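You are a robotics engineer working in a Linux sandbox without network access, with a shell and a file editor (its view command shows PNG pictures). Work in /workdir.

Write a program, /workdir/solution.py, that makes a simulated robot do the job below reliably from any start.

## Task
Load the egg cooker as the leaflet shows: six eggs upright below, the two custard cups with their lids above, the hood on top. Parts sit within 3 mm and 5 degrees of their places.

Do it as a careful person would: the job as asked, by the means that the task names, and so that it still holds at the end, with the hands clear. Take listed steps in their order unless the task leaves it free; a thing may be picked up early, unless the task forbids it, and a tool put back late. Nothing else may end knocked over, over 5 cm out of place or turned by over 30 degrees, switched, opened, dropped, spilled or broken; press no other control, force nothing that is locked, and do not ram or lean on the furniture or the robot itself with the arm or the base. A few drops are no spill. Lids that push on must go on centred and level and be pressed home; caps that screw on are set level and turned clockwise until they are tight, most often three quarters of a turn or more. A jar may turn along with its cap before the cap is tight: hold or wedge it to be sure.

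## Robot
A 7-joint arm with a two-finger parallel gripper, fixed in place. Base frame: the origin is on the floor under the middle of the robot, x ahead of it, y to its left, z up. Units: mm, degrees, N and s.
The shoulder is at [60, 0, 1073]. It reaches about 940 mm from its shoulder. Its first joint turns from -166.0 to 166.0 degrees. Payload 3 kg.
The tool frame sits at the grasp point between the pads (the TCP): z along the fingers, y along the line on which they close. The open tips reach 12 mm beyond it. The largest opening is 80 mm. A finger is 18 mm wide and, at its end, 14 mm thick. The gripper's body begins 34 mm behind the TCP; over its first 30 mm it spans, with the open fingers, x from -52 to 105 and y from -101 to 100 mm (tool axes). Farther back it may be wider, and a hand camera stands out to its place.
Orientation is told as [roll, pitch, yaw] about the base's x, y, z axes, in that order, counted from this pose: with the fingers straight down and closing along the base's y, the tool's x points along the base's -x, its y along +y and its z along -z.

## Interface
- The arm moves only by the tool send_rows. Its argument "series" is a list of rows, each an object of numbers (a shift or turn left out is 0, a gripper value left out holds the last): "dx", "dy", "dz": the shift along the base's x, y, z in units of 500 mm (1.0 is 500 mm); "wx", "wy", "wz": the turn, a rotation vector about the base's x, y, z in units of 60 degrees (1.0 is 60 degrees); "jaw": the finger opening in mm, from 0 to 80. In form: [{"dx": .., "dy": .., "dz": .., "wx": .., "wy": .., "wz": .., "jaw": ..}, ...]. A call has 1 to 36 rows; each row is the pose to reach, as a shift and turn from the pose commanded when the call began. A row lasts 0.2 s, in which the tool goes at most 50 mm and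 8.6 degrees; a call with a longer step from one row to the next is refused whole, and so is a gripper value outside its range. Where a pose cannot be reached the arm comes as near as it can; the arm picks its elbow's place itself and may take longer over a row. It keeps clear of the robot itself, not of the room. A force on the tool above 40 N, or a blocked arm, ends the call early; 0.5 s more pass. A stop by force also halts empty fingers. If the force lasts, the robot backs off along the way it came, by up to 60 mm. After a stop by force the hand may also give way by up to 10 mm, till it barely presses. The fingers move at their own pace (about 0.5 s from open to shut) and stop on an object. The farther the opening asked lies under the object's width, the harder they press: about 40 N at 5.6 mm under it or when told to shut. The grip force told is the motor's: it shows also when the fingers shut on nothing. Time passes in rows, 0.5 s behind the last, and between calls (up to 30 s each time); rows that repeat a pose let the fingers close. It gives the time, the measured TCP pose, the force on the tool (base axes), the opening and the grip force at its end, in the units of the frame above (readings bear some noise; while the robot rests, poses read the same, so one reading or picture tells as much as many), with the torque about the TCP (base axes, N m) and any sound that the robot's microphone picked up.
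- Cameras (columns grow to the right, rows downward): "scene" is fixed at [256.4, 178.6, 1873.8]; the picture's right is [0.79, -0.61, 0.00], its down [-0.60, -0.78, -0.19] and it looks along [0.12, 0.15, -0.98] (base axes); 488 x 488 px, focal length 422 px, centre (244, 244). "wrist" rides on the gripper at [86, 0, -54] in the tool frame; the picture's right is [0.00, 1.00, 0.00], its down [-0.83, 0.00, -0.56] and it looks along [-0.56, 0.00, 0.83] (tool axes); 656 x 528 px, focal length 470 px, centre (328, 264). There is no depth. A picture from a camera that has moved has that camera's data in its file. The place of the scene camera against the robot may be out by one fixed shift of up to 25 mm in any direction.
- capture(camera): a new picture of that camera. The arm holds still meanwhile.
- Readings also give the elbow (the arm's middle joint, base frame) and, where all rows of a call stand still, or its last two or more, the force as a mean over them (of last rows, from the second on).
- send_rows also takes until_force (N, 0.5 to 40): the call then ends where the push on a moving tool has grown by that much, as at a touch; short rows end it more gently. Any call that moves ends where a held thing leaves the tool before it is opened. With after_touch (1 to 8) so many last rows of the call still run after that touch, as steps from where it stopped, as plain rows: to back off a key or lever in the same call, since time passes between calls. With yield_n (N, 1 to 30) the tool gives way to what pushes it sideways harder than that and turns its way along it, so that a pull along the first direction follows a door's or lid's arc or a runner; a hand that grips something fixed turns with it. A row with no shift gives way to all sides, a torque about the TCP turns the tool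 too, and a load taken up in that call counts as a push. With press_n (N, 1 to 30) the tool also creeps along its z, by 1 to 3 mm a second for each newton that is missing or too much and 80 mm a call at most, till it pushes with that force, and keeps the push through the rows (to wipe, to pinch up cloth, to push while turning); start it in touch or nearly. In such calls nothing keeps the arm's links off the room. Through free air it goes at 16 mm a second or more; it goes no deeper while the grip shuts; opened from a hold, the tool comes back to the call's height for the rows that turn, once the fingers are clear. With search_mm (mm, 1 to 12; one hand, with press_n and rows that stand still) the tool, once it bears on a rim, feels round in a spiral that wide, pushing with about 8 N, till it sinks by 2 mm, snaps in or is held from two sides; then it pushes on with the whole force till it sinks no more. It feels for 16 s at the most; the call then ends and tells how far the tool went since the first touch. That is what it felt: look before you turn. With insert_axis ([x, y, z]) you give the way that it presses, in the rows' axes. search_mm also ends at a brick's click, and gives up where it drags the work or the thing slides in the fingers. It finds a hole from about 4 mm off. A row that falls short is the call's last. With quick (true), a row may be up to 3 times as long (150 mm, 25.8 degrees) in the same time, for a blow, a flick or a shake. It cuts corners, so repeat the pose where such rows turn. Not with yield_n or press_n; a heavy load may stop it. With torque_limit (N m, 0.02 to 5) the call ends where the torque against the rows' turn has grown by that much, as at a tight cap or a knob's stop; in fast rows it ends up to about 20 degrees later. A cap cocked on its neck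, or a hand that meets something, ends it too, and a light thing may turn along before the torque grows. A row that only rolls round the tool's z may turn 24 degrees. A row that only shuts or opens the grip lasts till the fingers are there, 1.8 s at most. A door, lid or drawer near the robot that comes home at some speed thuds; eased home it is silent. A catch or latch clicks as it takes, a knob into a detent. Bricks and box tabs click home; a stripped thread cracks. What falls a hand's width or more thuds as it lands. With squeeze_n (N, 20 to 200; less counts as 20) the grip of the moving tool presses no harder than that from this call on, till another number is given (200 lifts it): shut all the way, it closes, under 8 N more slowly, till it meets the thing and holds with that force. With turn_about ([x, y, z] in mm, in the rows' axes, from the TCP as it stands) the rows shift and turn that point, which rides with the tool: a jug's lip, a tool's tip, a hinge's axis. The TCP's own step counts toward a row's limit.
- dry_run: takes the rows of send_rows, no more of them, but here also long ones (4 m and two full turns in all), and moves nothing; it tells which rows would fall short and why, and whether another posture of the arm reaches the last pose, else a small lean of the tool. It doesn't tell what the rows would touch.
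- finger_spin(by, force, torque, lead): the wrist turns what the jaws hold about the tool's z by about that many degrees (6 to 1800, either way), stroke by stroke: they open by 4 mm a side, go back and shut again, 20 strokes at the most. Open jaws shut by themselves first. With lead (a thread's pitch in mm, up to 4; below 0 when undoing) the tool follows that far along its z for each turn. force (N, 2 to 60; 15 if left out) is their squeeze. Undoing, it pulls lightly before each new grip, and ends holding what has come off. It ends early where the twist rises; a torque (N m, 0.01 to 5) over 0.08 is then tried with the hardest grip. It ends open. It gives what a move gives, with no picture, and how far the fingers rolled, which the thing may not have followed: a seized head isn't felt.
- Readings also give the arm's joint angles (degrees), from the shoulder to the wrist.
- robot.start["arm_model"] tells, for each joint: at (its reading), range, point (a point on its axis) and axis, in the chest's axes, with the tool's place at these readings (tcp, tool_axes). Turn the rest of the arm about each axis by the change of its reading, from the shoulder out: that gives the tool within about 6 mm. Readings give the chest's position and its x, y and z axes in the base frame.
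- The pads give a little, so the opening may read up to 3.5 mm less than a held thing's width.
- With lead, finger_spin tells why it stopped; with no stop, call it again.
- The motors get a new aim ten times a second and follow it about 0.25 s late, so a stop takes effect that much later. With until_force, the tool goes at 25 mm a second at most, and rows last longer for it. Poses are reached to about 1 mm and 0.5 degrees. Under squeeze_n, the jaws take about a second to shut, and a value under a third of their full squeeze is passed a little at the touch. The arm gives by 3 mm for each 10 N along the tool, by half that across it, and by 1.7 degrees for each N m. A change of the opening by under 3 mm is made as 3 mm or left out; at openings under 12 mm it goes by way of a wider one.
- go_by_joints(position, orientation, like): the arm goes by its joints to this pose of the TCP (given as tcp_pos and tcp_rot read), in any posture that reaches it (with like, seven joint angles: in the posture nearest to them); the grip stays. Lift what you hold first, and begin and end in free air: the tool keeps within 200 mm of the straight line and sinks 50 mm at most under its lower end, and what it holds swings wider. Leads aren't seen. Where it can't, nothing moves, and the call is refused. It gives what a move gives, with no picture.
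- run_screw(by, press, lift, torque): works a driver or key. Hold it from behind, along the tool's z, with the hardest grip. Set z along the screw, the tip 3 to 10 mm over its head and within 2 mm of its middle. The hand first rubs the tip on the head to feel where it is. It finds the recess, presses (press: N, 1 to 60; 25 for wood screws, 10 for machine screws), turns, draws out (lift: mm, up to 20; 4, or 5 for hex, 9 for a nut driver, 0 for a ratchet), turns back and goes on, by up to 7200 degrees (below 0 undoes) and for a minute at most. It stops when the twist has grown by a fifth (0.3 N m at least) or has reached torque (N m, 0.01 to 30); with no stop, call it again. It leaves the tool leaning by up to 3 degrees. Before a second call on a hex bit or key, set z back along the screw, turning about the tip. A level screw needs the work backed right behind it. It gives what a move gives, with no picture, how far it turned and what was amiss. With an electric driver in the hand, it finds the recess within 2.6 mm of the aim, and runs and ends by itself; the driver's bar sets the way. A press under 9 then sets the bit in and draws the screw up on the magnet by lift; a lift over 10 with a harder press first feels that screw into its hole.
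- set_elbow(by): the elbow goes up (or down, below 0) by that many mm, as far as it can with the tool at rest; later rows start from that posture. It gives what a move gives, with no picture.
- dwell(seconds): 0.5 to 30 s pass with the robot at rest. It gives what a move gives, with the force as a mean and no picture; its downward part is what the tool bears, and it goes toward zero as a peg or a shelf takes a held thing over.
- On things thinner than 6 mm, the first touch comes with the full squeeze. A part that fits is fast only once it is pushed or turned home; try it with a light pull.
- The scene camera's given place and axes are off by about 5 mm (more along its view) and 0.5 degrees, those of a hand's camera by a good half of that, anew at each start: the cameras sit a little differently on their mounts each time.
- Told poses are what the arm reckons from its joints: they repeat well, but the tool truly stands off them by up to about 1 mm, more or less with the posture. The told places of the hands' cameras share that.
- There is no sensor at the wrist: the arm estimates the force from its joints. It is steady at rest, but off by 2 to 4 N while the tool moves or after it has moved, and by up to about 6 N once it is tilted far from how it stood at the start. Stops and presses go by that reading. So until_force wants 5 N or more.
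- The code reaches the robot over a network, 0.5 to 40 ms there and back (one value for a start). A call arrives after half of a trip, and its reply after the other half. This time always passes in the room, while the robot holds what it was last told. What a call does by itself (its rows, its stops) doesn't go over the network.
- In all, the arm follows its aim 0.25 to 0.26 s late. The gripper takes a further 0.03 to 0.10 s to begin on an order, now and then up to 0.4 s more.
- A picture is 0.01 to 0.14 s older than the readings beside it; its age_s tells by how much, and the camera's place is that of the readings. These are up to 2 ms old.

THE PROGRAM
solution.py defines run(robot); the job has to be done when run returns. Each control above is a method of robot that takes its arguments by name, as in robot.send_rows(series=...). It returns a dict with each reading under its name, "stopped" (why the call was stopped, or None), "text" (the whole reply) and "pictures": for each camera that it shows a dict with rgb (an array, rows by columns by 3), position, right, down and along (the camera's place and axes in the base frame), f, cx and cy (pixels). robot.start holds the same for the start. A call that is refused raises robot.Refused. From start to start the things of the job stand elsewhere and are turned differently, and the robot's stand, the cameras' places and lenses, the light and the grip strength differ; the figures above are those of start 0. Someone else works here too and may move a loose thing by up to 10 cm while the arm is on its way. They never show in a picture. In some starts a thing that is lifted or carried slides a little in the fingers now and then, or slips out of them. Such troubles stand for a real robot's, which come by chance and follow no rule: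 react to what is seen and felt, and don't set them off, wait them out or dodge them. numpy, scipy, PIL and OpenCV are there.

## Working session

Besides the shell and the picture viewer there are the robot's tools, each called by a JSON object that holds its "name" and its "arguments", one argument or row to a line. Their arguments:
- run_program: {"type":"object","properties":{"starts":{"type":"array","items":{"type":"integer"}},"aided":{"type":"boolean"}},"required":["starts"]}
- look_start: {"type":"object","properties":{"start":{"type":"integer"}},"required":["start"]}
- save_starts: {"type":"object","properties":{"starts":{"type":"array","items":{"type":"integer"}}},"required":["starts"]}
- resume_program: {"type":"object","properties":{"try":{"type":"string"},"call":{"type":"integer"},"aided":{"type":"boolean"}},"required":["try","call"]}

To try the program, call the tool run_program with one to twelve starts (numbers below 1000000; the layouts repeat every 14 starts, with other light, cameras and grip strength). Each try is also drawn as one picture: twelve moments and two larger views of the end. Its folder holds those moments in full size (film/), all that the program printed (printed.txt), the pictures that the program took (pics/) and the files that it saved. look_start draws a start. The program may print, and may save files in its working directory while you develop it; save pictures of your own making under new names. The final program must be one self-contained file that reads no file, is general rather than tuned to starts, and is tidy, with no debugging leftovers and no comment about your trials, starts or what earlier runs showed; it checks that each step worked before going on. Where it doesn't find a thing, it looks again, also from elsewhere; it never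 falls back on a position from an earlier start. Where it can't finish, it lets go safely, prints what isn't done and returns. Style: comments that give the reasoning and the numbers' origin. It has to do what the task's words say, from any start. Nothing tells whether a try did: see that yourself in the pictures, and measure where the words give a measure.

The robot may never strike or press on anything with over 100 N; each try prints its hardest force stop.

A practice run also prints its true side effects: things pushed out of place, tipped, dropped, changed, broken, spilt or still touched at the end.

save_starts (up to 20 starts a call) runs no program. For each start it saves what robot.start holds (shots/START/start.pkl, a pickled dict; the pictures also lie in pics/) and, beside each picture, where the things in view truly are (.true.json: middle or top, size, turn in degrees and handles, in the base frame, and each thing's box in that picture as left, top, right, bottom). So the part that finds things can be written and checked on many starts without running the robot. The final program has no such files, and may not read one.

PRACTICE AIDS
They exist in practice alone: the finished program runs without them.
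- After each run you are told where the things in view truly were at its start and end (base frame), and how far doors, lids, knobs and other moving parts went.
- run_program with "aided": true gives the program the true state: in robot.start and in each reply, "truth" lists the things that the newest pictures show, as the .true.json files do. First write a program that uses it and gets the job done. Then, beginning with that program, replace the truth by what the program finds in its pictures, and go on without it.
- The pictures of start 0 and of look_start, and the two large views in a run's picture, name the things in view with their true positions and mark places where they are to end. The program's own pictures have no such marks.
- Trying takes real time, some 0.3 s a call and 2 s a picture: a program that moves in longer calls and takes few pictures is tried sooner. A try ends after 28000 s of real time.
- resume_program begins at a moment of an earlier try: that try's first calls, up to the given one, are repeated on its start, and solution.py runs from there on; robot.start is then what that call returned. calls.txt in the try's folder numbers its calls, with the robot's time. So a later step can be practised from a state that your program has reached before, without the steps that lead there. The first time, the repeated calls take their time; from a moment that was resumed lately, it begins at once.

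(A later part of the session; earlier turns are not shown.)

```bash
cd /workdir && wc -l src/* dev/* && cat runs/011_start0/notes.txt | head -150
```

```text
   109 src/p1_base.py
   163 src/p2_parts.py
   272 src/p3_view.py
   221 src/p4_search.py
   173 src/p5_arm.py
   235 src/p6_plan.py
   278 src/p7_job.py
    32 dev/armlib.py
    21 dev/c1.py
     1 dev/cal004.npy
    39 dev/d1.py
    27 dev/d2.py
     5 dev/d3.py
    23 dev/e1.py
    22 dev/e2.py
    39 dev/exp_data.py
    57 dev/hook.py
    15 dev/k1.py
    12 dev/k2.py
    26 dev/lib.py
    68 dev/m1.py
    28 dev/m2.py
    54 dev/m3.py
    17 dev/m4.py
    37 dev/m5.py
    21 dev/m6.py
     1 dev/mk.sh
    14 dev/mont.py
    14 dev/s1.py
    17 dev/s2.py
    11 dev/show.py
     7 dev/t1.py
    24 dev/util.py
  2083 total
[33|p16] bearings fix [0.7 0.8 4.1] floor 748.9 missing []
[38|p18] study rack [ 52.2 583.6 752.3] true-est [ 0.8 -0.6 -0.3] tilt 0/0.2 dyaw -0.4
[44|p19]  pick sc 0.93/178 0.91/209 0.96/151 stance [142.7  -0.1   0.1] gap 5.6/6.0 q [ 56  41  33 116 -40  34 -26] true-est [ 0.9 -0.5 -0.2] tilt 0/0.2 dyaw -0.4
[47|p19]   stop: stopped in row 6: the held thing left the tool; the commanded pose is now the measured one z 863.8 [-0.2, -0.9, 0.3] gap 0.0
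[47|p19] TROUBLE in put the arm was stopped: stopped in row 6: the held thing left the tool; the commanded pose is now the measured one
[47|p19] TROUBLE in handle the arm was stopped: stopped in row 6: the held thing left the tool; the commanded pose is now the measured one
[53|p21] study rack [ 53.6 585.4 752.2] true-est [ 1.4 -0.3 -0.2] tilt 0/0.2 dyaw 0.1
[59|p22]  pick sc 0.93/178 0.91/208 0.95/151 stance [142.7  -0.3  -0.1] gap 5.6/6.0 q [ 50  44  39 115 -47  37 -22] true-est [ 1.4 -0.2 -0.1] tilt 0/0.2 dyaw 0.1
[63|p23]  hand sc 0.62/70 slid [ 0.5  0.1 -0.2] [-0.   0.1 -0.1] gap 5.6 true-est [-0.2 -0.  -0.2] tilt 0/0.4 dyaw -0.3
[66|p23]   stop: stopped in row 20: the force on the tool changed by as much as was asked; the commanded pose now lies on the r z 824.2 [1.3, -0.3, 2.0] gap 5.6
[66|p23]  drop off-seat [ 0.2  0.5 -0.7] stance [134.7  -0.   -0.1] force [ 1.3 -0.3  2. ]
[73|p25]  check True sc 0.76/167 0.62/150 off [-0.3  0.5 -1.2] 0.2 true-est [-0.1  0.1  0.3] tilt 0/0.0 dyaw 0.2
[78|p27] study egg [608.5 110.9 779.3] true-est [ 0.5  0.1 -0.3] tilt 0/0.6
[85|p28]  pick sc 0.98/96 0.98/96 0.98/96 stance [94.5 -0.4  0.5] gap 41.3/43.0 q [-10  33  20 123 -24  27 -66] true-est [ 0.6  0.1 -0.3] tilt 0/0.5
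[89|p29]  hand sc 0.47/31 slid [-1.9 -0.2  0.7] [0.1 0.2 0. ] gap 40.9 true-est [-1.9 -1.4  0.4] tilt 1/0.0
[92|p29]  drop off-seat [ 1.1  0.5 -1.1] stance [44.8  0.1 -0.3] force [1.4 2.6 5.7]
[98|p31]  check True sc 0.38/96 0.50/96 off [-1.1 -0.9  0.1] 0.9 true-est [ 1.1  0.1 -1.4] tilt 1/0.9
[103|p33] study egg [607.7 374.9 773.6] true-est [ 0.3  0.  -0.6] tilt 0/1.2
[107|p34] TROUBLE in pick the egg was moved
[107|p34] TROUBLE in handle the egg was moved
[113|p36] study egg [520.9 198.9 779. ] true-est [0.1 0.1 0. ] tilt 0/0.9
[119|p37]  pick sc 0.97/96 0.98/96 0.97/96 stance [92.9 -0.3  0.6] gap 40.9/43.0 q [ -3  28  22 134 -29  23 -48] true-est [ 0.2  0.2 -0.1] tilt 0/0.7
[123|p38]  hand sc 0.72/31 slid [-2.6 -0.   2.8] [0.  0.2 0. ] gap 40.9 true-est [-2.8 -2.5  2.2] tilt 0/0.5
[126|p38]  drop off-seat [ 1.3  1.1 -1.9] stance [44.8 -0.3 -0.5] force [1.9 1.9 3.2]
[132|p40]  check True sc 0.39/96 0.42/96 off [-1.1 -0.9  0.2] 0.7 true-est [ 1.  -0.1 -0.5] tilt 0/0.7
[137|p42] study egg [389.1 184.6 773.6] true-est [ 0.9  0.4 -0.6] tilt 0/1.2
[143|p43]  pick sc 0.88/96 0.90/96 0.93/96 stance [88.7 -0.1  1.1] gap 41.3/43.0 q [  1  17  20 155 -39  11 -30] true-est [ 0.8  0.4 -0.4] tilt 0/1.0
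[147|p44]  hand sc 0.95/33 slid [-4.4 -0.   5. ] [-0.   0.6 -0. ] gap 41.3 true-est [-3.8 -3.3  4.5] tilt 2/0.3
[150|p44]  drop off-seat [ 167.4 -288.4  -34.3] stance [44.9 -0.4 -1.2] force [3.4 1.8 5.8]
[156|p46]  check False sc 0.64/96 0.68/96 off [ 164.5 -289.4  -32.7] 3.7 true-est [-0.2  0.2 -0.6] tilt 3/3.6
[161|p48] study egg [608.4 110.9 778.5] true-est [-0.2 -0.  -0.5] tilt 3/3.5
[168|p49]  pick sc 0.98/96 0.98/96 0.98/96 stance [111.2  -1.8   3.1] gap 41.6/43.0 q [-13  34  22 124 -35  26 -74] true-est [-0.1  0.  -0.4] tilt 3/3.4
[171|p49]   stop: stopped in row 6: the held thing left the tool; the commanded pose is now the measured one z 837.4 [1.2, 0.9, 1.7] gap 22.0
[171|p49] TROUBLE in put the arm was stopped: stopped in row 6: the held thing left the tool; the commanded pose is now the measured one
[171|p49] TROUBLE in handle the arm was stopped: stopped in row 6: the held thing left the tool; the commanded pose is now the measured one
[177|p51] study egg [569.7   5.4 773.1] true-est [ 0.2  0.5 -0.1] tilt 0/1.7
[183|p52]  pick sc 0.90/96 0.75/96 0.95/96 stance [76.2  0.1  1.4] gap 42.0/43.0 q [-21  29  19 132 -27  23 -55] true-est [ 0.4  0.5 -0.3] tilt 0/1.1
[187|p53]  hand sc 0.96/33 slid [-4.8  0.   5.3] [-0.   0.5 -0. ] gap 42.0 true-est [-0.1 -4.6  4.5] tilt 2/0.2
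[190|p53]   stop: stopped in row 19: the force on the tool changed by as much as was asked; the commanded pose now lies on the r z 786.0 [0.5, 0.7, 3.3] gap 42.0
[190|p53]  drop off-seat [  77.7 -200.8  -33.6] stance [90.1  0.2 -0.6] force [0.5 0.7 3.3]
[197|p55]  check False sc 0.64/96 0.61/96 off [  77.1 -201.5  -32.6] 4.4 true-est [ 0.   0.2 -0.7] tilt 4/4.4
[202|p57] study egg [521.1 198.7 778.4] true-est [-0.2  0.  -0.3] tilt 4/5.2
[208|p58]  pick sc 0.97/96 0.98/96 0.98/96 stance [66.7 -0.2  4.9] gap 41.6/43.0 q [ -7  30  28 131 -36  30 -17] true-est [-0.1 -0.  -0.1] tilt 4/4.9
[212|p59]  hand sc 0.94/34 slid [-5.6  0.   6. ] [-0.1  0.6  0. ] gap 41.6 true-est [-1.8 -4.8  5.8] tilt 1/0.7
[215|p59]   stop: stopped in row 19: the force on the tool changed by as much as was asked; the commanded pose now lies on the r z 789.5 [1.1, 2.7, 2.1] gap 41.6
[215|p59]  drop off-seat [  77.5 -200.8  -32.1] stance [75.  -0.2 -0.8] force [1.1 2.7 2.1]
[221|p61]  check False sc 0.58/96 0.48/96 off [  77.8 -200.4  -31.6] 30.6 true-est [ 0.4  0.2 -1.3] tilt 28/30.6
[226|p63] study egg [609.  111.3 778.8] true-est [-0.2  0.1 -0.7] tilt 11/12.6
[232|p64]  pick sc 0.97/96 0.95/96 0.97/96 stance [72.1 -0.4  3.1] gap 41.6/43.0 q [-18  36  28 121 -37  33 -34] true-est [-0.1 -0.  -0.5] tilt 11/13.1
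[236|p65]  hand sc 0.64/33 slid [-2.7 -0.   2.4] [-0.2  0.2  0. ] gap 41.6 true-est [-1.6 -2.7  1.9] tilt 3/0.6
[239|p65]   stop: stopped in row 19: the force on the tool changed by as much as was asked; the commanded pose now lies on the r z 784.0 [-0.5, 0.3, 2.9] gap 41.6
[239|p65]  drop off-seat [  34.3 -244.4  -33.5] stance [ 75.   -0.2 -10.4] force [-0.5  0.3  2.9]
[245|p67]  check False sc 0.62/96 0.60/96 off [  32.9 -245.5  -32.7] 0.7 true-est [ 0.3  0.4 -1.6] tilt 1/0.7
[250|p69] study egg [476.9 154.8 778.1] true-est [ 0.1  0.2 -1.1] tilt 1/0.9
[256|p70]  pick sc 0.86/96 0.98/96 0.92/96 stance [73.5 -0.2  1.1] gap 40.9/43.0 q [-25  27  37 142 -48  23 -18] true-est [ 0.1  0.2 -1. ] tilt 1/1.0
[260|p71]  hand sc 0.79/33 slid [-3.5 -0.1  4.2] [-0.1  0.3 -0. ] gap 40.9 true-est [-1.1 -3.3  4. ] tilt 1/0.6
[263|p71]  drop off-seat [  34.7 -244.3  -34.7] stance [75.   0.  -0.6] force [3.9 1.6 6.8]
[269|p73]  check False sc 0.66/96 0.56/96 off [  33.  -245.5  -33. ] 2.8 true-est [ 0.1  0.2 -0.3] tilt 3/2.8
[274|p75] study egg [477.  154.9 778.1] true-est [ 0.  -0.  -0.1] tilt 3/3.3
[280|p76]  pick sc 0.86/96 0.98/96 0.97/96 stance [78.4 -0.1  3.3] gap 41.3/43.0 q [-21  26  35 142 -47  25 -23] true-est [ 0.1 -0.   0. ] tilt 3/3.2
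[284|p77]  hand sc 0.76/33 slid [-3.8 -0.1  4.5] [-0.1  0.4 -0. ] gap 41.3 true-est [-1.1 -3.3  4.4] tilt 1/0.2
[287|p77]   stop: stopped in row 20: the force on the tool changed by as much as was asked; the commanded pose now lies on the r z 785.2 [-0.6, 0.6, 1.6] gap 41.3
[287|p77]  drop off-seat [  34.3 -243.6  -34.7] stance [75.4 -0.3 -0.9] force [-0.6  0.6  1.6]
[293|p79]  check False sc 0.67/96 0.59/96 off [  32.8 -245.3  -32.6] 4.9 true-est [ 0.5  0.  -0.6] tilt 4/4.9
[298|p81] study egg [476.5 155.  778.3] true-est [ 0.6 -0.2 -0.3] tilt 4/5.0
[304|p82]  pick sc 0.86/96 0.98/96 0.97/96 stance [99.1 -1.6  4.8] gap 41.3/43.0 q [-21  26  35 142 -54  24 -37] true-est [ 0.6 -0.2 -0.2] tilt 4/5.0
[308|p83]  hand sc 0.81/32 slid [-4.2 -0.1  4.7] [-0.   0.5  0. ] gap 41.3 true-est [-2.5 -3.3  5. ] tilt 1/0.4
[311|p83]   stop: stopped in row 17: the force on the tool changed by as much as was asked; the commanded pose now lies on the r z 788.7 [1.8, 0.6, 1.8] gap 41.3
[311|p83]  drop off-seat [  33.8 -244.8  -31.7] stance [59.9 -0.1 -0.6] force [1.8 0.6 1.8]
[317|p85]  check False sc 0.55/96 0.51/96 off [  33.5 -245.5  -30.3] 18.9 true-est [ 1.   0.7 -1.9] tilt 17/18.9
[322|p87] study egg [477.8 154.9 780.7] true-est [ 0.5  0.3 -1.5] tilt 17/19.3
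[328|p88]  pick sc 0.71/96 0.93/96 0.66/96 stance [49.9  0.1  0.2] gap 42.0/43.0 q [-20  25  33 144 -42  20   1] true-est [ 0.5  0.2 -1. ] tilt 17/19.9
[332|p89]  hand sc 0.94/33 slid [-2.9  0.2  3. ] [-0.   0.2  0. ] gap 42.0 true-est [-0.7 -2.5  0.9] tilt 4/0.1
[335|p89]   stop: stopped in row 18: the force on the tool changed by as much as was asked; the commanded pose now lies on the r z 785.1 [1.4, 1.6, 1.6] gap 42.0
[335|p89]  drop off-seat [ 121.5 -244.7  -31.5] stance [ 75.2   0.  -20.2] force [1.4 1.6 1.6]
[341|p91]  check False sc 0.65/96 0.71/96 off [ 120.4 -245.7  -31.8] 1.3 true-est [ 0.7  0.7 -0.5] tilt 1/1.3
[346|p93] study egg [564.3 154.4 779.6] true-est [ 0.7  0.7 -0.6] tilt 1/0.8
[353|p94]  pick sc 0.96/96 0.96/96 0.86/96 stance [115.   -0.6  -0.9] gap 41.3/43.0 q [-27  36  39 128 -45  30 -67] true-est [ 0.8  0.6 -0.4] tilt 1/0.8
[357|p95]  hand sc 0.85/33 slid [-4.2  0.   5.6] [0.  0.5 0. ] gap 41.3 true-est [-2.5 -3.4  4.6] tilt 0/0.4
[360|p95]   stop: stopped in row 17: the force on the tool changed by as much as was asked; the commanded pose now lies on the r z 790.0 [1.4, 2.3, 3.1] gap 41.3
[360|p95]  drop off-seat [  33.2 -245.3  -31.1] stance [59.9 -0.  -0.6] force [1.4 2.3 3.1]
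[366|p97]  check False sc 0.60/96 0.41/96 off [  33.8 -244.9  -30.9] 32.9 true-est [ 1.3  0.7 -1.9] tilt 30/32.9
[371|p99] study egg [546.7 365.1 771.1] true-est [ 0.4  0.6 -1.2] tilt 90/87.0
[372|p99] TROUBLE in handle found no way to grip the egg
[377|p101] study egg [546.9 365.3 770.9] true-est [ 0.1  0.4 -1. ] tilt 90/86.5
[378|p101] TROUBLE in handle found no way to grip the egg
[383|p103] study egg [546.8 365.4 771. ] true-est [ 0.2  0.3 -1.2] tilt 90/86.9
[384|p103] TROUBLE in handle found no way to grip the egg
[389|p105] study egg [546.7 365.1 770.9] true-est [ 0.3  0.6 -1.1] tilt 90/86.8
[390|p105] TROUBLE in handle found no way to grip the egg
[395|p107] study egg [546.8 365.5 770.4] true-est [ 0.2  0.2 -0.6] tilt 90/86.3
[396|p107] TROUBLE in handle found no way to grip the egg
[401|p109] study egg [546.8 365.4 770.8] true-est [ 0.2  0.3 -1. ] tilt 90/86.8
[402|p109] TROUBLE in handle found no way to grip the egg
[407|p111] study egg [546.9 365.4 770.7] true-est [ 0.1  0.3 -0.8] tilt 90/86.8
[408|p111] TROUBLE in handle found no way to grip the egg
[413|p113] study egg [546.7 365.4 770.8] true-est [ 0.4  0.3 -1. ] tilt 90/86.5
[414|p113] TROUBLE in handle found no way to grip the egg
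[419|p115] study egg [546.7 365.4 770.9] true-est [ 0.4  0.3 -1.1] tilt 90/87.0
[420|p115] TROUBLE in handle found no way to grip the egg
[425|p117] study egg [546.9 365.5 770.7] true-est [ 0.1  0.2 -0.9] tilt 90/86.5
[426|p117] TROUBLE in handle found no way to grip the egg
[431|p119] study egg [546.7 365.3 770.6] true-est [ 0.3  0.4 -0.8] tilt 90/86.0
[432|p119] TROUBLE in handle found no way to grip the egg
[433|p119] TROUBLE in load the egg could not be loaded
[433|p119] Traceback (most recent call last):
  File "solution.py", line 1506, in run
    try: _run(Spy(robot))
         ~~~~^^^^^^^^^^^^
  File "solution.py", line 1451, in run
    job.load(kind)
    ~~~~~~~~^^^^^^
  File "solution.py", line 1482, in new
    try: r=old(self,*a,**k)
           ~~~^^^^^^^^^^^^^
  File "solution.py", line 1444, in load
    raise Trouble(f"the {kind} could not be loaded")
<run_path>.Trouble: the egg could not be loaded

[433|p119] cpu 57
```

```bash
cd /workdir && cat src/p1_base.py src/p2_parts.py src/p3_view.py
```

```text
"""Loads the egg cooker in the leaflet's order: rack, six eggs, collar, shelf, two cups, two lids, hood.

Everything is found with the hand camera, by fitting the parts' outlines to its pictures.  Each part
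is looked at just before it is gripped, measured again in the fingers just before it is set down,
and checked in its place afterwards.  Lengths are in mm and angles in degrees.
"""
import copy
import itertools
from dataclasses import dataclass, field, replace
from functools import cached_property

import cv2
import numpy as np
from scipy.optimize import least_squares
from scipy.spatial.transform import Rotation


class Trouble(Exception):
    """A step went wrong; the caller looks again and tries anew."""


# ----------------------------------------------------------------------------------------------
# Poses (4 x 4 matrices)
# ----------------------------------------------------------------------------------------------

UP = np.array([0.0, 0.0, 1.0])
FINGERS_DOWN = np.diag([-1.0, 1.0, -1.0])  # the tool's axes at roll = pitch = yaw = 0


def pose(place=(0, 0, 0), axes=np.eye(3)):
    frame = np.eye(4)
    frame[:3, :3], frame[:3, 3] = axes, place
    return frame


def spin(vector):
    """The rotation matrix of a rotation vector."""
    return cv2.Rodrigues(np.radians(np.array(vector, float)))[0]


def spin_of(axes):
    return Rotation.from_matrix(axes).as_rotvec(degrees=True)


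def flat(x=0.0, y=0.0, z=0.0, yaw=0.0):
    return pose((x, y, z), spin((0, 0, yaw)))


def raised(frame, by):
    return flat(z=by) @ frame


def apply(frame, points):
    return np.asarray(points, float) @ frame[:3, :3].T + frame[:3, 3]


def inverse(frame):
    return pose(-frame[:3, 3] @ frame[:3, :3], frame[:3, :3].T)


def unit(vectors):
    return vectors / np.maximum(np.linalg.norm(vectors, axis=-1, keepdims=True), 1e-9)


def distance(a, b):
    return float(np.linalg.norm(a[:3, 3] - b[:3, 3]))


def angle(a, b):
    return float(np.degrees(np.arccos(np.clip(a @ b, -1, 1))))


def tilt(frame):
    return angle(frame[:3, 2], UP)


def heading(vector):
    return float(np.degrees(np.arctan2(vector[1], vector[0])))


def wrap(degrees, period=360.0):
    return (degrees + period / 2) % period - period / 2


def swing(a, b):
    """The shortest rotation that takes direction a to direction b."""
    return spin(unit(np.cross(a, b)) * angle(a, b))


def tool_at(place, yaw, pitch=0.0):
    """A tool pose.  The camera looks toward `yaw`; a positive pitch lifts the camera's side."""
    return pose(place, spin((0, 0, yaw)) @ spin((0, pitch, 0)) @ FINGERS_DOWN)


def stance_of(tool):
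    """A tool pose as [x, y, z, yaw, lean about x, lean about y], with the lean in the yawed frame.

    Paths are straight in these six numbers, so what is upright at both ends stays upright between.
    """
    turn = tool[:3, :3] @ FINGERS_DOWN
    lean = swing(UP, turn[:, 2])
    level = lean.T @ turn
    return np.r_[tool[:3, 3], heading(level[:, 0]), (spin_of(lean) @ level)[:2]]


def pose_of(stance):
    return pose(stance[:3], spin((0, 0, stance[3])) @ spin((stance[4], stance[5], 0)) @ FINGERS_DOWN)


# ----------------------------------------------------------------------------------------------
# The parts.  Each one's frame sits in the middle of its underside, with x along its long side.
# The sizes were taken off the parts with the hand camera.
# ----------------------------------------------------------------------------------------------

CAMERA_MOUNT = pose((86, 0, -54), spin(spin_of(np.array([[0, 1, 0], [-0.827, 0, -0.5623], [-0.5623, 0, 0.827]]).T)))
# A finger seen from the camera's side, as (out from the pad's face, along the tool).
FINGER_OUTLINE = ((-3, 13.5), (15.5, 13.5), (-3, -10), (28, -30), (3, -45), (28, -45))

PLATE = 4.0  # thickness of the rack and the shelf
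RACK_HOLES = [(x, y) for x in (0, -62, 62) for y in (31, -31)]  # the egg tray has the same pattern
HOLE_RADIUS = 18.0
EGG_RADIUS, EGG_WAIST, EGG_LENGTH = 21.5, 25.0, 56.0  # the waist is the widest level

TRAY_TOP = 17.0
LEAFLET_HALF, LEAFLET_HEIGHT, LEAFLET_LEAN = 210.0, 310.0, 0.36  # it leans back by so many mm for each mm up

MIDDLE = dict(cooker=55.0, rack=PLATE, shelf=PLATE, egg=EGG_WAIST, cup=36.0, lid=7.0, collar=50.0, hood=70.0,
              tray=TRAY_TOP, leaflet=0.0)


@dataclass
class Edge:
    """Points on an outline.  Each normal stands square to the line of sight and points off the material."""
    points: np.ndarray
    normals: np.ndarray
    channel: str
    smear: float = 1.5  # pixels along the outline to average over


def rectangle(half_x, half_y, corner=4.0, spacing=6.0):
    """Points on the straight stretches of a rectangle's sides, and their outward directions."""
    points, outward = [], []
    for axis, length, offset in ((0, half_x, half_y), (1, half_y, half_x)):
        along = np.linspace(corner - length, length - corner, int(2 * (length - corner) / spacing) + 1)
        for side in (-1, 1):
            normal = np.eye(3)[1 - axis] * side
            points.append(np.outer(along, np.eye(3)[axis]) + offset * normal)
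            outward.append(np.tile(normal, (len(along), 1)))
    return np.vstack(points), np.vstack(outward)


def circles(middles, radius, count):
    turns = np.arange(count) * 2 * np.pi / count
    outward = np.column_stack([np.cos(turns), np.sin(turns), np.zeros(count)])
    points = [outward * radius + (x, y, 0) for x, y in middles]
    return np.vstack(points), np.tile(outward, (len(middles), 1))


def level_edge(eye, curve, z, channel, outside=1, facing=None, smear=1.5):
    """A level curve as an edge.  `outside` is 1 if the material lies within the curve, else -1.

    `facing` keeps the stretches where the camera stands outward (True) or inward (False) of it.
    """
    points, outward = curve[0] + (0, 0, z), curve[1]
    keep = slice(None) if facing is None else (((eye - points) * outward).sum(axis=1) > 0) == facing
    points, outward = points[keep], outward[keep]
    normals = unit(np.cross(np.cross(UP, outward), eye - points)) * outside
    return Edge(points, normals, channel, smear)


def round_silhouette(eye, profile, channel, count=72):
    """The outline of a convex turned body with this (radius, height) profile."""
    sight = unit(np.array([0, 0, profile[:, 1].mean()]) - eye)
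    across = circles([(0, 0)], 1, count)[1] @ swing(UP, -sight).T
    normals = across
    for _ in range(3):
        sideways = np.hypot(normals[:, 0], normals[:, 1])
        radius, height = profile[(np.column_stack([sideways, normals[:, 2]]) @ profile.T).argmax(axis=1)].T
        points = np.column_stack([unit(normals[:, :2]) * radius[:, None], height])
        slope = ((points - eye) * across).sum(axis=1) / ((points - eye) @ sight)
        normals = unit(across - slope[:, None] * sight)
    return Edge(points, normals, channel)


def grip_silhouette(eye, half_x, half_y, foot, top, rounding):
    """The outline of a green tab or handle: a box with rounded edges."""
    middle = np.array([0, 0, (foot + top) / 2])
    half = np.array([half_x, half_y, (top - foot) / 2]) - rounding
    points, normals = [], []
    for axis, one, other in itertools.product(range(3), (-1, 1), (-1, 1)):
        first, second = np.eye(3)[axis - 1] * one, np.eye(3)[axis - 2] * other
        corner = middle + (first + second) * half
        if ((eye - corner) @ first) * ((eye - corner) @ second) < 0 and half[axis] > 4 and (first + second)[2] >= 0:
            line = corner + np.outer(np.linspace(-0.85, 0.85, int(half[axis] / 1.5)) * half[axis], np.eye(3)[axis])
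            normal = unit(np.cross(np.eye(3)[axis], eye - corner))
            normal *= np.sign(normal @ (first + second))
            points.append(line + rounding * normal)
            normals.append(np.tile(normal, (len(line), 1)))
    return Edge(np.vstack(points + [np.zeros((0, 3))]), np.vstack(normals + [np.zeros((0, 3))]), "green")


def plate_edges(eye, curve, outside):
    """The top edge of a plate, left out where the plate's side shows next to it and blurs it."""
    edge = level_edge(eye, curve, PLATE, "white", outside)
    sight = eye - edge.points
    side_shown = PLATE * outside * (sight * curve[1]).sum(axis=1) / (sight ** 2).sum(axis=1)
    keep = side_shown < 0.002  # about a pixel
    return Edge(edge.points[keep], edge.normals[keep], "white")


def egg_profile():
    """Two half ellipsoids that meet at the waist; the longer one is the narrow end."""
    turns = np.linspace(0, np.pi, 361)
    half_length = np.where(turns < np.pi / 2, EGG_WAIST, EGG_LENGTH - EGG_WAIST)
    return np.column_stack([EGG_RADIUS * np.sin(turns), EGG_WAIST - half_length * np.cos(turns)])


EGG_PROFILE = egg_profile()
CUP_PROFILE = np.array([(22.0, 0.0), (26.0, 10.0), (28.0, 40.0)])
LID_PROFILE = np.array([(28.5, 6.2), (28.5, 8.4)])


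def cooker_outline(eye):
    return [level_edge(eye, rectangle(102, 70, 14), 52, "green", -1, facing=False),
            level_edge(eye, rectangle(107, 75, 14), 60, "green", facing=False),
            level_edge(eye, rectangle(107, 75, 14), 52, "green", facing=True)]


def rack_outline(eye):
    return [plate_edges(eye, rectangle(95, 63), 1), plate_edges(eye, circles(RACK_HOLES, HOLE_RADIUS, 20), -1),
            grip_silhouette(eye, 14, 3, PLATE, 42, 1.5)]


def shelf_outline(eye):
    vents = [(x, y) for x in (-80, -26, 26, 80) for y in (-44, 44)]
    return [plate_edges(eye, rectangle(97, 65), 1), plate_edges(eye, circles(vents, 5, 10), -1),
            grip_silhouette(eye, 14, 3, PLATE, 36, 1.5)]


def collar_outline(eye):
    """A wall 3 mm thick and 63 high, with a ledge 6 mm wide round its inside from 49 to 52 mm."""
    edges = ((0, 63, 1, False), (3, 52, 1, False), (9, 49, -1, False), (3, 0, -1, False),
             (9, 52, -1, True), (3, 49, 1, True), (0, 0, 1, True))
    return [level_edge(eye, rectangle(101 - inset, 69 - inset, 14, 9), z, "glass", outside, facing, 6)
            for inset, z, outside, facing in edges]


def hood_outline(eye):
    return [level_edge(eye, rectangle(97, 65, 14), 68.5, "glass", smear=6), grip_silhouette(eye, 25, 6, 70.5, 91, 1.5)]


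def leaflet_outline(eye):
    """Its foot, and the lower part of its sides, where the table is behind them."""
    foot = np.outer(np.linspace(-0.95, 0.95, 30), (LEAFLET_HALF, 0, 0))
    edges = [level_edge(eye, (foot, np.tile((0.0, -1.0, 0.0), (len(foot), 1))), 0, "white")]
    rising = np.array([0, LEAFLET_LEAN, 1])
    for side in (-1, 1):
        points = np.outer(np.linspace(5, 80, 15), rising) + (side * LEAFLET_HALF, 0, 0)
        edges.append(Edge(points, side * unit(np.cross(rising, eye - points)), "white"))
    return edges


OUTLINES = dict(
    cooker=cooker_outline, rack=rack_outline, shelf=shelf_outline, collar=collar_outline, hood=hood_outline,
    egg=lambda eye: [round_silhouette(eye, EGG_PROFILE, "shell", 96)],
    cup=lambda eye: [round_silhouette(eye, CUP_PROFILE, "blue")],
    lid=lambda eye: [round_silhouette(eye, LID_PROFILE, "blue")],
    tray=lambda eye: [level_edge(eye, circles(RACK_HOLES, HOLE_RADIUS, 20), TRAY_TOP, "dark")],
    leaflet=leaflet_outline,
)


# ----------------------------------------------------------------------------------------------
# Pictures, and fitting outlines to them
# ----------------------------------------------------------------------------------------------

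@dataclass
class Eye:
    """What all pictures of the hand camera share: the error of its mount and its colour cast."""
    fix: np.ndarray = field(default_factory=pose)
    cast: np.ndarray = field(default_factory=lambda: np.zeros(3))  # in warmth, hue and light

    def balance(self, views):
        """Takes the cast from the wooden table top, by far the largest warm thing in view."""
        colours = np.vstack([np.dstack(view.logs)[::6, ::6].reshape(-1, 3) for view in views])
        warm = np.percentile(colours[:, 0], 95)
        wood = (np.abs(colours[:, 0] - warm + 0.05) < 0.13) & (np.abs(colours[:, 1]) < 0.1)
        self.cast = np.median(colours[wood], axis=0) - (0.5, 0, 0)


def told_camera(picture):
    axes = np.column_stack([picture["right"], picture["down"], picture["along"]])
    return pose(picture["position"], spin(spin_of(axes)))


class View:
    """One picture, with its colours split into channels that each make one material stand out.

    The channels are logarithms of colour ratios, so shade and exposure drop out of them.  Against
    white plastic, wood and egg shell have a warmth of 0.5, custard 0.9 and the blue glaze -0.65.
    The hue is what is left of green once warmth is taken out: 0 for white, grey and wood, 0.45 for
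    the green plastic, 0.23 for custard and -0.04 for egg shell.
    """

    def __init__(self, picture, gap, eye):
        self.told, self.gap, self.eye = told_camera(picture), gap, eye
        self.focal = picture["f"]
        self.middle = np.array([picture["cx"], picture["cy"]]) - 0.5
        self.rgb = cv2.GaussianBlur(picture["rgb"].astype(np.float32), (0, 0), 0.6)
        self.size = np.array(self.rgb.shape[1::-1])

    def riding(self):
        """The same picture in the tool's frame, for things that are held."""
        other = copy.copy(self)
        other.told = CAMERA_MOUNT
        return other

    @property
    def camera(self):
        return self.told @ self.eye.fix

    def project(self, points, camera=None):
        """Pixels and depths."""
        local = apply(inverse(self.camera if camera is None else camera), points)
        depth = np.maximum(local[..., 2], 1e-3)
        return local[..., :2] / depth[..., None] * self.focal + self.middle, depth

    def on_level(self, pixels, z):
        """Where the rays through these pixels meet the height z."""
        pixels = (np.asarray(pixels, float) - self.middle) / self.focal
        rays = np.concatenate([pixels, np.ones_like(pixels[..., :1])], axis=-1) @ self.camera[:3, :3].T
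        return self.camera[:3, 3] + rays * (z - self.camera[2, 3]) / np.minimum(rays[..., 2:], -1e-3)

    def sample(self, image, pixels):
        pixels = np.asarray(pixels, np.float32)
        grid = pixels.reshape(-1, pixels.shape[-2], 2)
        return cv2.remap(image, grid, None, cv2.INTER_LINEAR).reshape(pixels.shape[:-1] + image.shape[2:])

    def shows(self, points):
        """Which of these points lie in the picture and not behind a finger."""
        pixels, _ = self.project(np.atleast_2d(points))
        return self.sample(self.open, np.clip(pixels, -1, self.size)) > 0.99

    @cached_property
    def open(self):
        """1 where the picture shows the room, 0 on the fingers and on the picture's border."""
        mask = np.zeros(self.rgb.shape[:2], np.uint8)
        mask[3:-3, 3:-3] = 1
        for side in (-1, 1):
            corners = [(x, side * (self.gap / 2 + y), z) for x in (-11, 11) for y, z in FINGER_OUTLINE]
            pixels, _ = self.project(corners, CAMERA_MOUNT @ self.eye.fix)
            cv2.fillConvexPoly(mask, cv2.convexHull(pixels.astype(np.int32)), 0)
        return mask.astype(np.float32)

    @cached_property
    def logs(self):
        red, green, blue = np.log(self.rgb + 2).transpose(2, 0, 1)
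        return red - blue, green - red + 0.42 * (red - blue), np.log(self.rgb.mean(axis=2) + 2)

    @property
    def warmth(self):
        return self.logs[0] - np.float32(self.eye.cast[0])

    @property
    def hue(self):
        return self.logs[1] - np.float32(self.eye.cast[1])

    @property
    def light(self):
        """0 on the table top, about -0.7 on the board and 0.6 on white plastic."""
        return self.logs[2] - np.float32(self.eye.cast[2])

    # Each of the following rises by about 1 from the surroundings to the material named.

    @cached_property
    def white(self):
        return np.clip(np.minimum((0.45 - self.warmth) / 0.25, (self.light + 0.45) / 0.7), 0, 1)

    @cached_property
    def dark(self):
        return -cv2.GaussianBlur(self.light, (0, 0), 0.6) / 0.35

    @cached_property
    def socket(self):
        """The tray's holes, which are darker than the board, or eggs in their place."""
        return np.maximum(self.shell, np.clip((-0.72 - self.light) / 0.22, 0, 1))

    @cached_property
    def green(self):
        return np.clip((self.hue - 0.6 * np.maximum(self.warmth - 0.5, 0)) / 0.4, 0, 1.2)

    @cached_property
    def blue(self):
        return np.clip(-self.warmth / 0.45, -0.15, 1)

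    @cached_property
    def custard(self):
        return np.clip(np.minimum(self.warmth / 0.7, self.hue / 0.15), 0, 1)

    @cached_property
    def shell(self):
        """Wood in the shade has nearly the egg's hue, but it is darker and less warm."""
        redness = 0.04 * np.clip(self.light, -0.4, 0.4) + 0.08 * (self.warmth - 0.5) - self.hue
        return np.clip(np.minimum(self.warmth / 0.4, (cv2.GaussianBlur(redness, (0, 0), 1.0) - 0.005) / 0.03), 0, 1)

    @cached_property
    def glass(self):
        """The clear parts grey the wood behind them, and add a trace of green to the board."""
        on_wood = np.clip(self.warmth / 0.3, 0, 1)
        return (1 - on_wood) * self.hue / 0.03 - np.clip(self.warmth, 0.1, None) / 0.12

    @cached_property
    def streak(self):
        """Narrow bands of more glass than beside them, such as the collar's ledge."""
        glass = cv2.GaussianBlur(self.glass, (0, 0), 1.0)
        width = 15
        disc = cv2.getStructuringElement(cv2.MORPH_ELLIPSE, (width, width))
        plain = cv2.erode(((self.warmth > -0.15) & (self.hue < 0.09)).astype(np.float32), np.ones((7, 7)))
        return np.clip(cv2.morphologyEx(glass, cv2.MORPH_TOPHAT, disc), 0, 1) * plain


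@dataclass
class Marks:
    """The edges found in one picture: for each, a point of the part and its line in the picture."""
    points: np.ndarray
    lines: np.ndarray  # (a, b, c): a camera point (x, y, z) is (a x + b y) / z + c pixels off the line
    weights: np.ndarray
    sought: int

    def misses(self, part_in_camera):
        local = apply(part_in_camera, self.points)
        return (self.lines * local).sum(axis=1) / local[:, 2]


def find_edges(view, edge, frame, reach):
    """Searches across one outline of a part, up to `reach` mm either way, for a drop in its channel."""
    points = apply(frame, edge.points)
    shown = view.shows(points)
    pixels, depth = view.project(points[shown])
    if not len(pixels):
        return Marks(np.zeros((0, 3)), np.zeros((0, 3)), np.zeros(0), 0)
    across = unit((edge.normals[shown] @ frame[:3, :3].T @ view.camera[:3, :3])[:, :2])
    span = float(np.clip(reach * view.focal / np.median(depth), 2.0, 45.0))
    offsets = np.arange(-np.ceil(span) - 4, np.ceil(span) + 4.1, 0.5)
    spots = pixels[:, None] + offsets[:, None] * across[:, None]
    along = across[:, None, ::-1] * (1, -1)

    def drops(image):
        """The fall over 3 pixels, which spans the blur of the softest lens."""
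        profile = np.mean([view.sample(image, spots + shift * along)
                           for shift in np.arange(-edge.smear, edge.smear + 0.1, 1.5)], axis=0)
        return profile[:, :-6] - profile[:, 6:]

    free = view.sample(view.open, spots) > 0.99
    drop, offsets = drops(getattr(view, edge.channel)), offsets[3:-3]
    peak = (drop[:, 5:-5] >= np.maximum(drop[:, 4:-6], drop[:, 6:-4])) & free[:, 4:-12] & free[:, 12:-4]
    merit = np.where(peak, np.minimum(drop[:, 5:-5], 0.8) * np.exp(-0.5 * (offsets[5:-5] / span) ** 2), 0)
    each, best = np.arange(len(pixels)), merit.argmax(axis=1) + 5
    strength = drop[each, best] * (merit.max(axis=1) > 0)
    if edge.channel != "glass":
        # Colour ratios put an edge too far toward its darker side, so it is placed by the colours themselves.
        colours = drops(view.rgb)
        drop = (colours * unit(colours[each, best])[:, None]).sum(axis=2)
        best = best - 4 + drop[each[:, None], best[:, None] + np.arange(-4, 5)].argmax(axis=1)
    before, here, after = (drop[each, best + step] for step in (-1, 0, 1))
    offset = offsets[best] + 0.25 * np.clip((after - before) / np.maximum(2 * here - before - after, 1e-3), -1, 1)
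    found = pixels + offset[:, None] * across
    lines = np.column_stack([view.focal * across, ((view.middle - found) * across).sum(axis=1)])
    good = strength > 0.18
    return Marks(edge.points[shown][good], lines[good], np.minimum(strength[good] / 0.6, 1), len(pixels))


def measure(view, kind, frame, reach):
    eye = apply(inverse(frame), view.camera[:3, 3])
    parts = [find_edges(view, edge, frame, reach) for edge in OUTLINES[kind](eye) if len(edge.points)]
    return Marks(*(np.concatenate([getattr(part, name) for part in parts]) for name in ("points", "lines", "weights")),
                 sum(part.sought for part in parts))


@dataclass
class Fit:
    pose: np.ndarray
    agree: np.ndarray  # per view: how many points of the outline have a clear edge within a pixel or so
    sought: np.ndarray  # per view: how many are in the picture

    @property
    def score(self):
        return self.agree.sum() / max(self.sought.sum(), 25)


def fit_together(kinds, guesses, views, reach, doubt, calibrate=False):
    """The poses that lay the parts' outlines on the pictures' edges, by robust least squares.

    `reach` is how far off the guesses may be, and `doubt` how firmly they are held where the
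    pictures say little: mm along, then degrees about, the axes of the frame that the views are in.
    Each view may slip by 0.3 mm, as the arm's told pose errs a little differently from place to
    place.  With `calibrate`, the camera's mount is corrected too; it is told to some 4 mm and 0.4 degrees.
    """
    def offset(frame, guess, pivot):
        return np.r_[apply(frame, pivot) - apply(guess, pivot), np.radians(spin_of(frame[:3, :3] @ guess[:3, :3].T))]

    eye, frames = views[0].eye, list(guesses)
    pivots = [(0, 0, MIDDLE[kind]) for kind in kinds]
    slips = np.zeros((len(views), 3))
    stiffness = 1 / np.r_[np.full(3, 4.0), np.radians(np.full(3, 0.4)), np.full(slips.size, 0.3),
                          np.tile(np.r_[doubt[:3], np.radians(doubt[3:])], len(kinds))] ** 2
    first_part = 6 + slips.size
    free = slice(0 if calibrate else 6, None)
    for span in [reach, *(span for span in (12.0, 8.0, 5.0, 3.0, 2.0) if span <= reach), 1.2, 1.2]:
        found = [[measure(view, kind, frame, span) for view in views] for kind, frame in zip(kinds, frames)]
        agree = np.zeros((len(kinds), len(views)))
        for _ in range(4):
            drift = np.r_[offset(eye.fix, pose(), (0, 0, 0)), slips.ravel(), *map(offset, frames, guesses, pivots)]
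            system, pull = np.diag(stiffness), -stiffness * drift
            for part, index in np.ndindex(agree.shape):
                camera, marks = views[index].camera, found[part][index]
                points = apply(frames[part], marks.points)
                local = apply(inverse(camera), points) + slips[index]
                slope = marks.lines / local[:, 2:]
                miss = (slope * local).sum(axis=1)
                shift = slope @ camera[:3, :3].T
                rows = np.hstack([-slope, np.cross(slope, local), slope,
                                  shift, np.cross(points - apply(frames[part], pivots[part]), shift)])
                pixel = views[index].focal / local[:, 2]  # pixels to the mm
                weights = marks.weights / (1 + (miss / np.maximum(0.3 * span * pixel, 0.6)) ** 2) ** 2
                columns = np.r_[0:6, 6 + 3 * index + np.arange(3), first_part + 6 * part + np.arange(6)]
                system[np.ix_(columns, columns)] += rows.T @ (rows * weights[:, None])
                pull[columns] -= rows.T @ (weights * miss)
                agree[part, index] = marks.weights @ np.exp(-0.5 * (miss / np.maximum(0.35 * pixel, 0.7)) ** 2)
            change = np.zeros(len(pull))
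            change[free] = np.linalg.solve(system[free, free], pull[free])
            eye.fix = eye.fix @ pose(change[:3], spin(np.degrees(change[3:6])))
            slips += change[6:first_part].reshape(-1, 3)
            for part, step in enumerate(change[first_part:].reshape(-1, 6)):
                middle, turn = apply(frames[part], pivots[part]), spin(np.degrees(step[3:]))
                frames[part] = pose(middle + step[:3] - turn @ middle, turn) @ frames[part]
    return [Fit(frame, counts, np.array([marks.sought for marks in each]))
            for frame, counts, each in zip(frames, agree, found)]


def fit(kind, guess, views, reach, doubt):
    return fit_together([kind], [guess], views, reach, doubt)[0]
```

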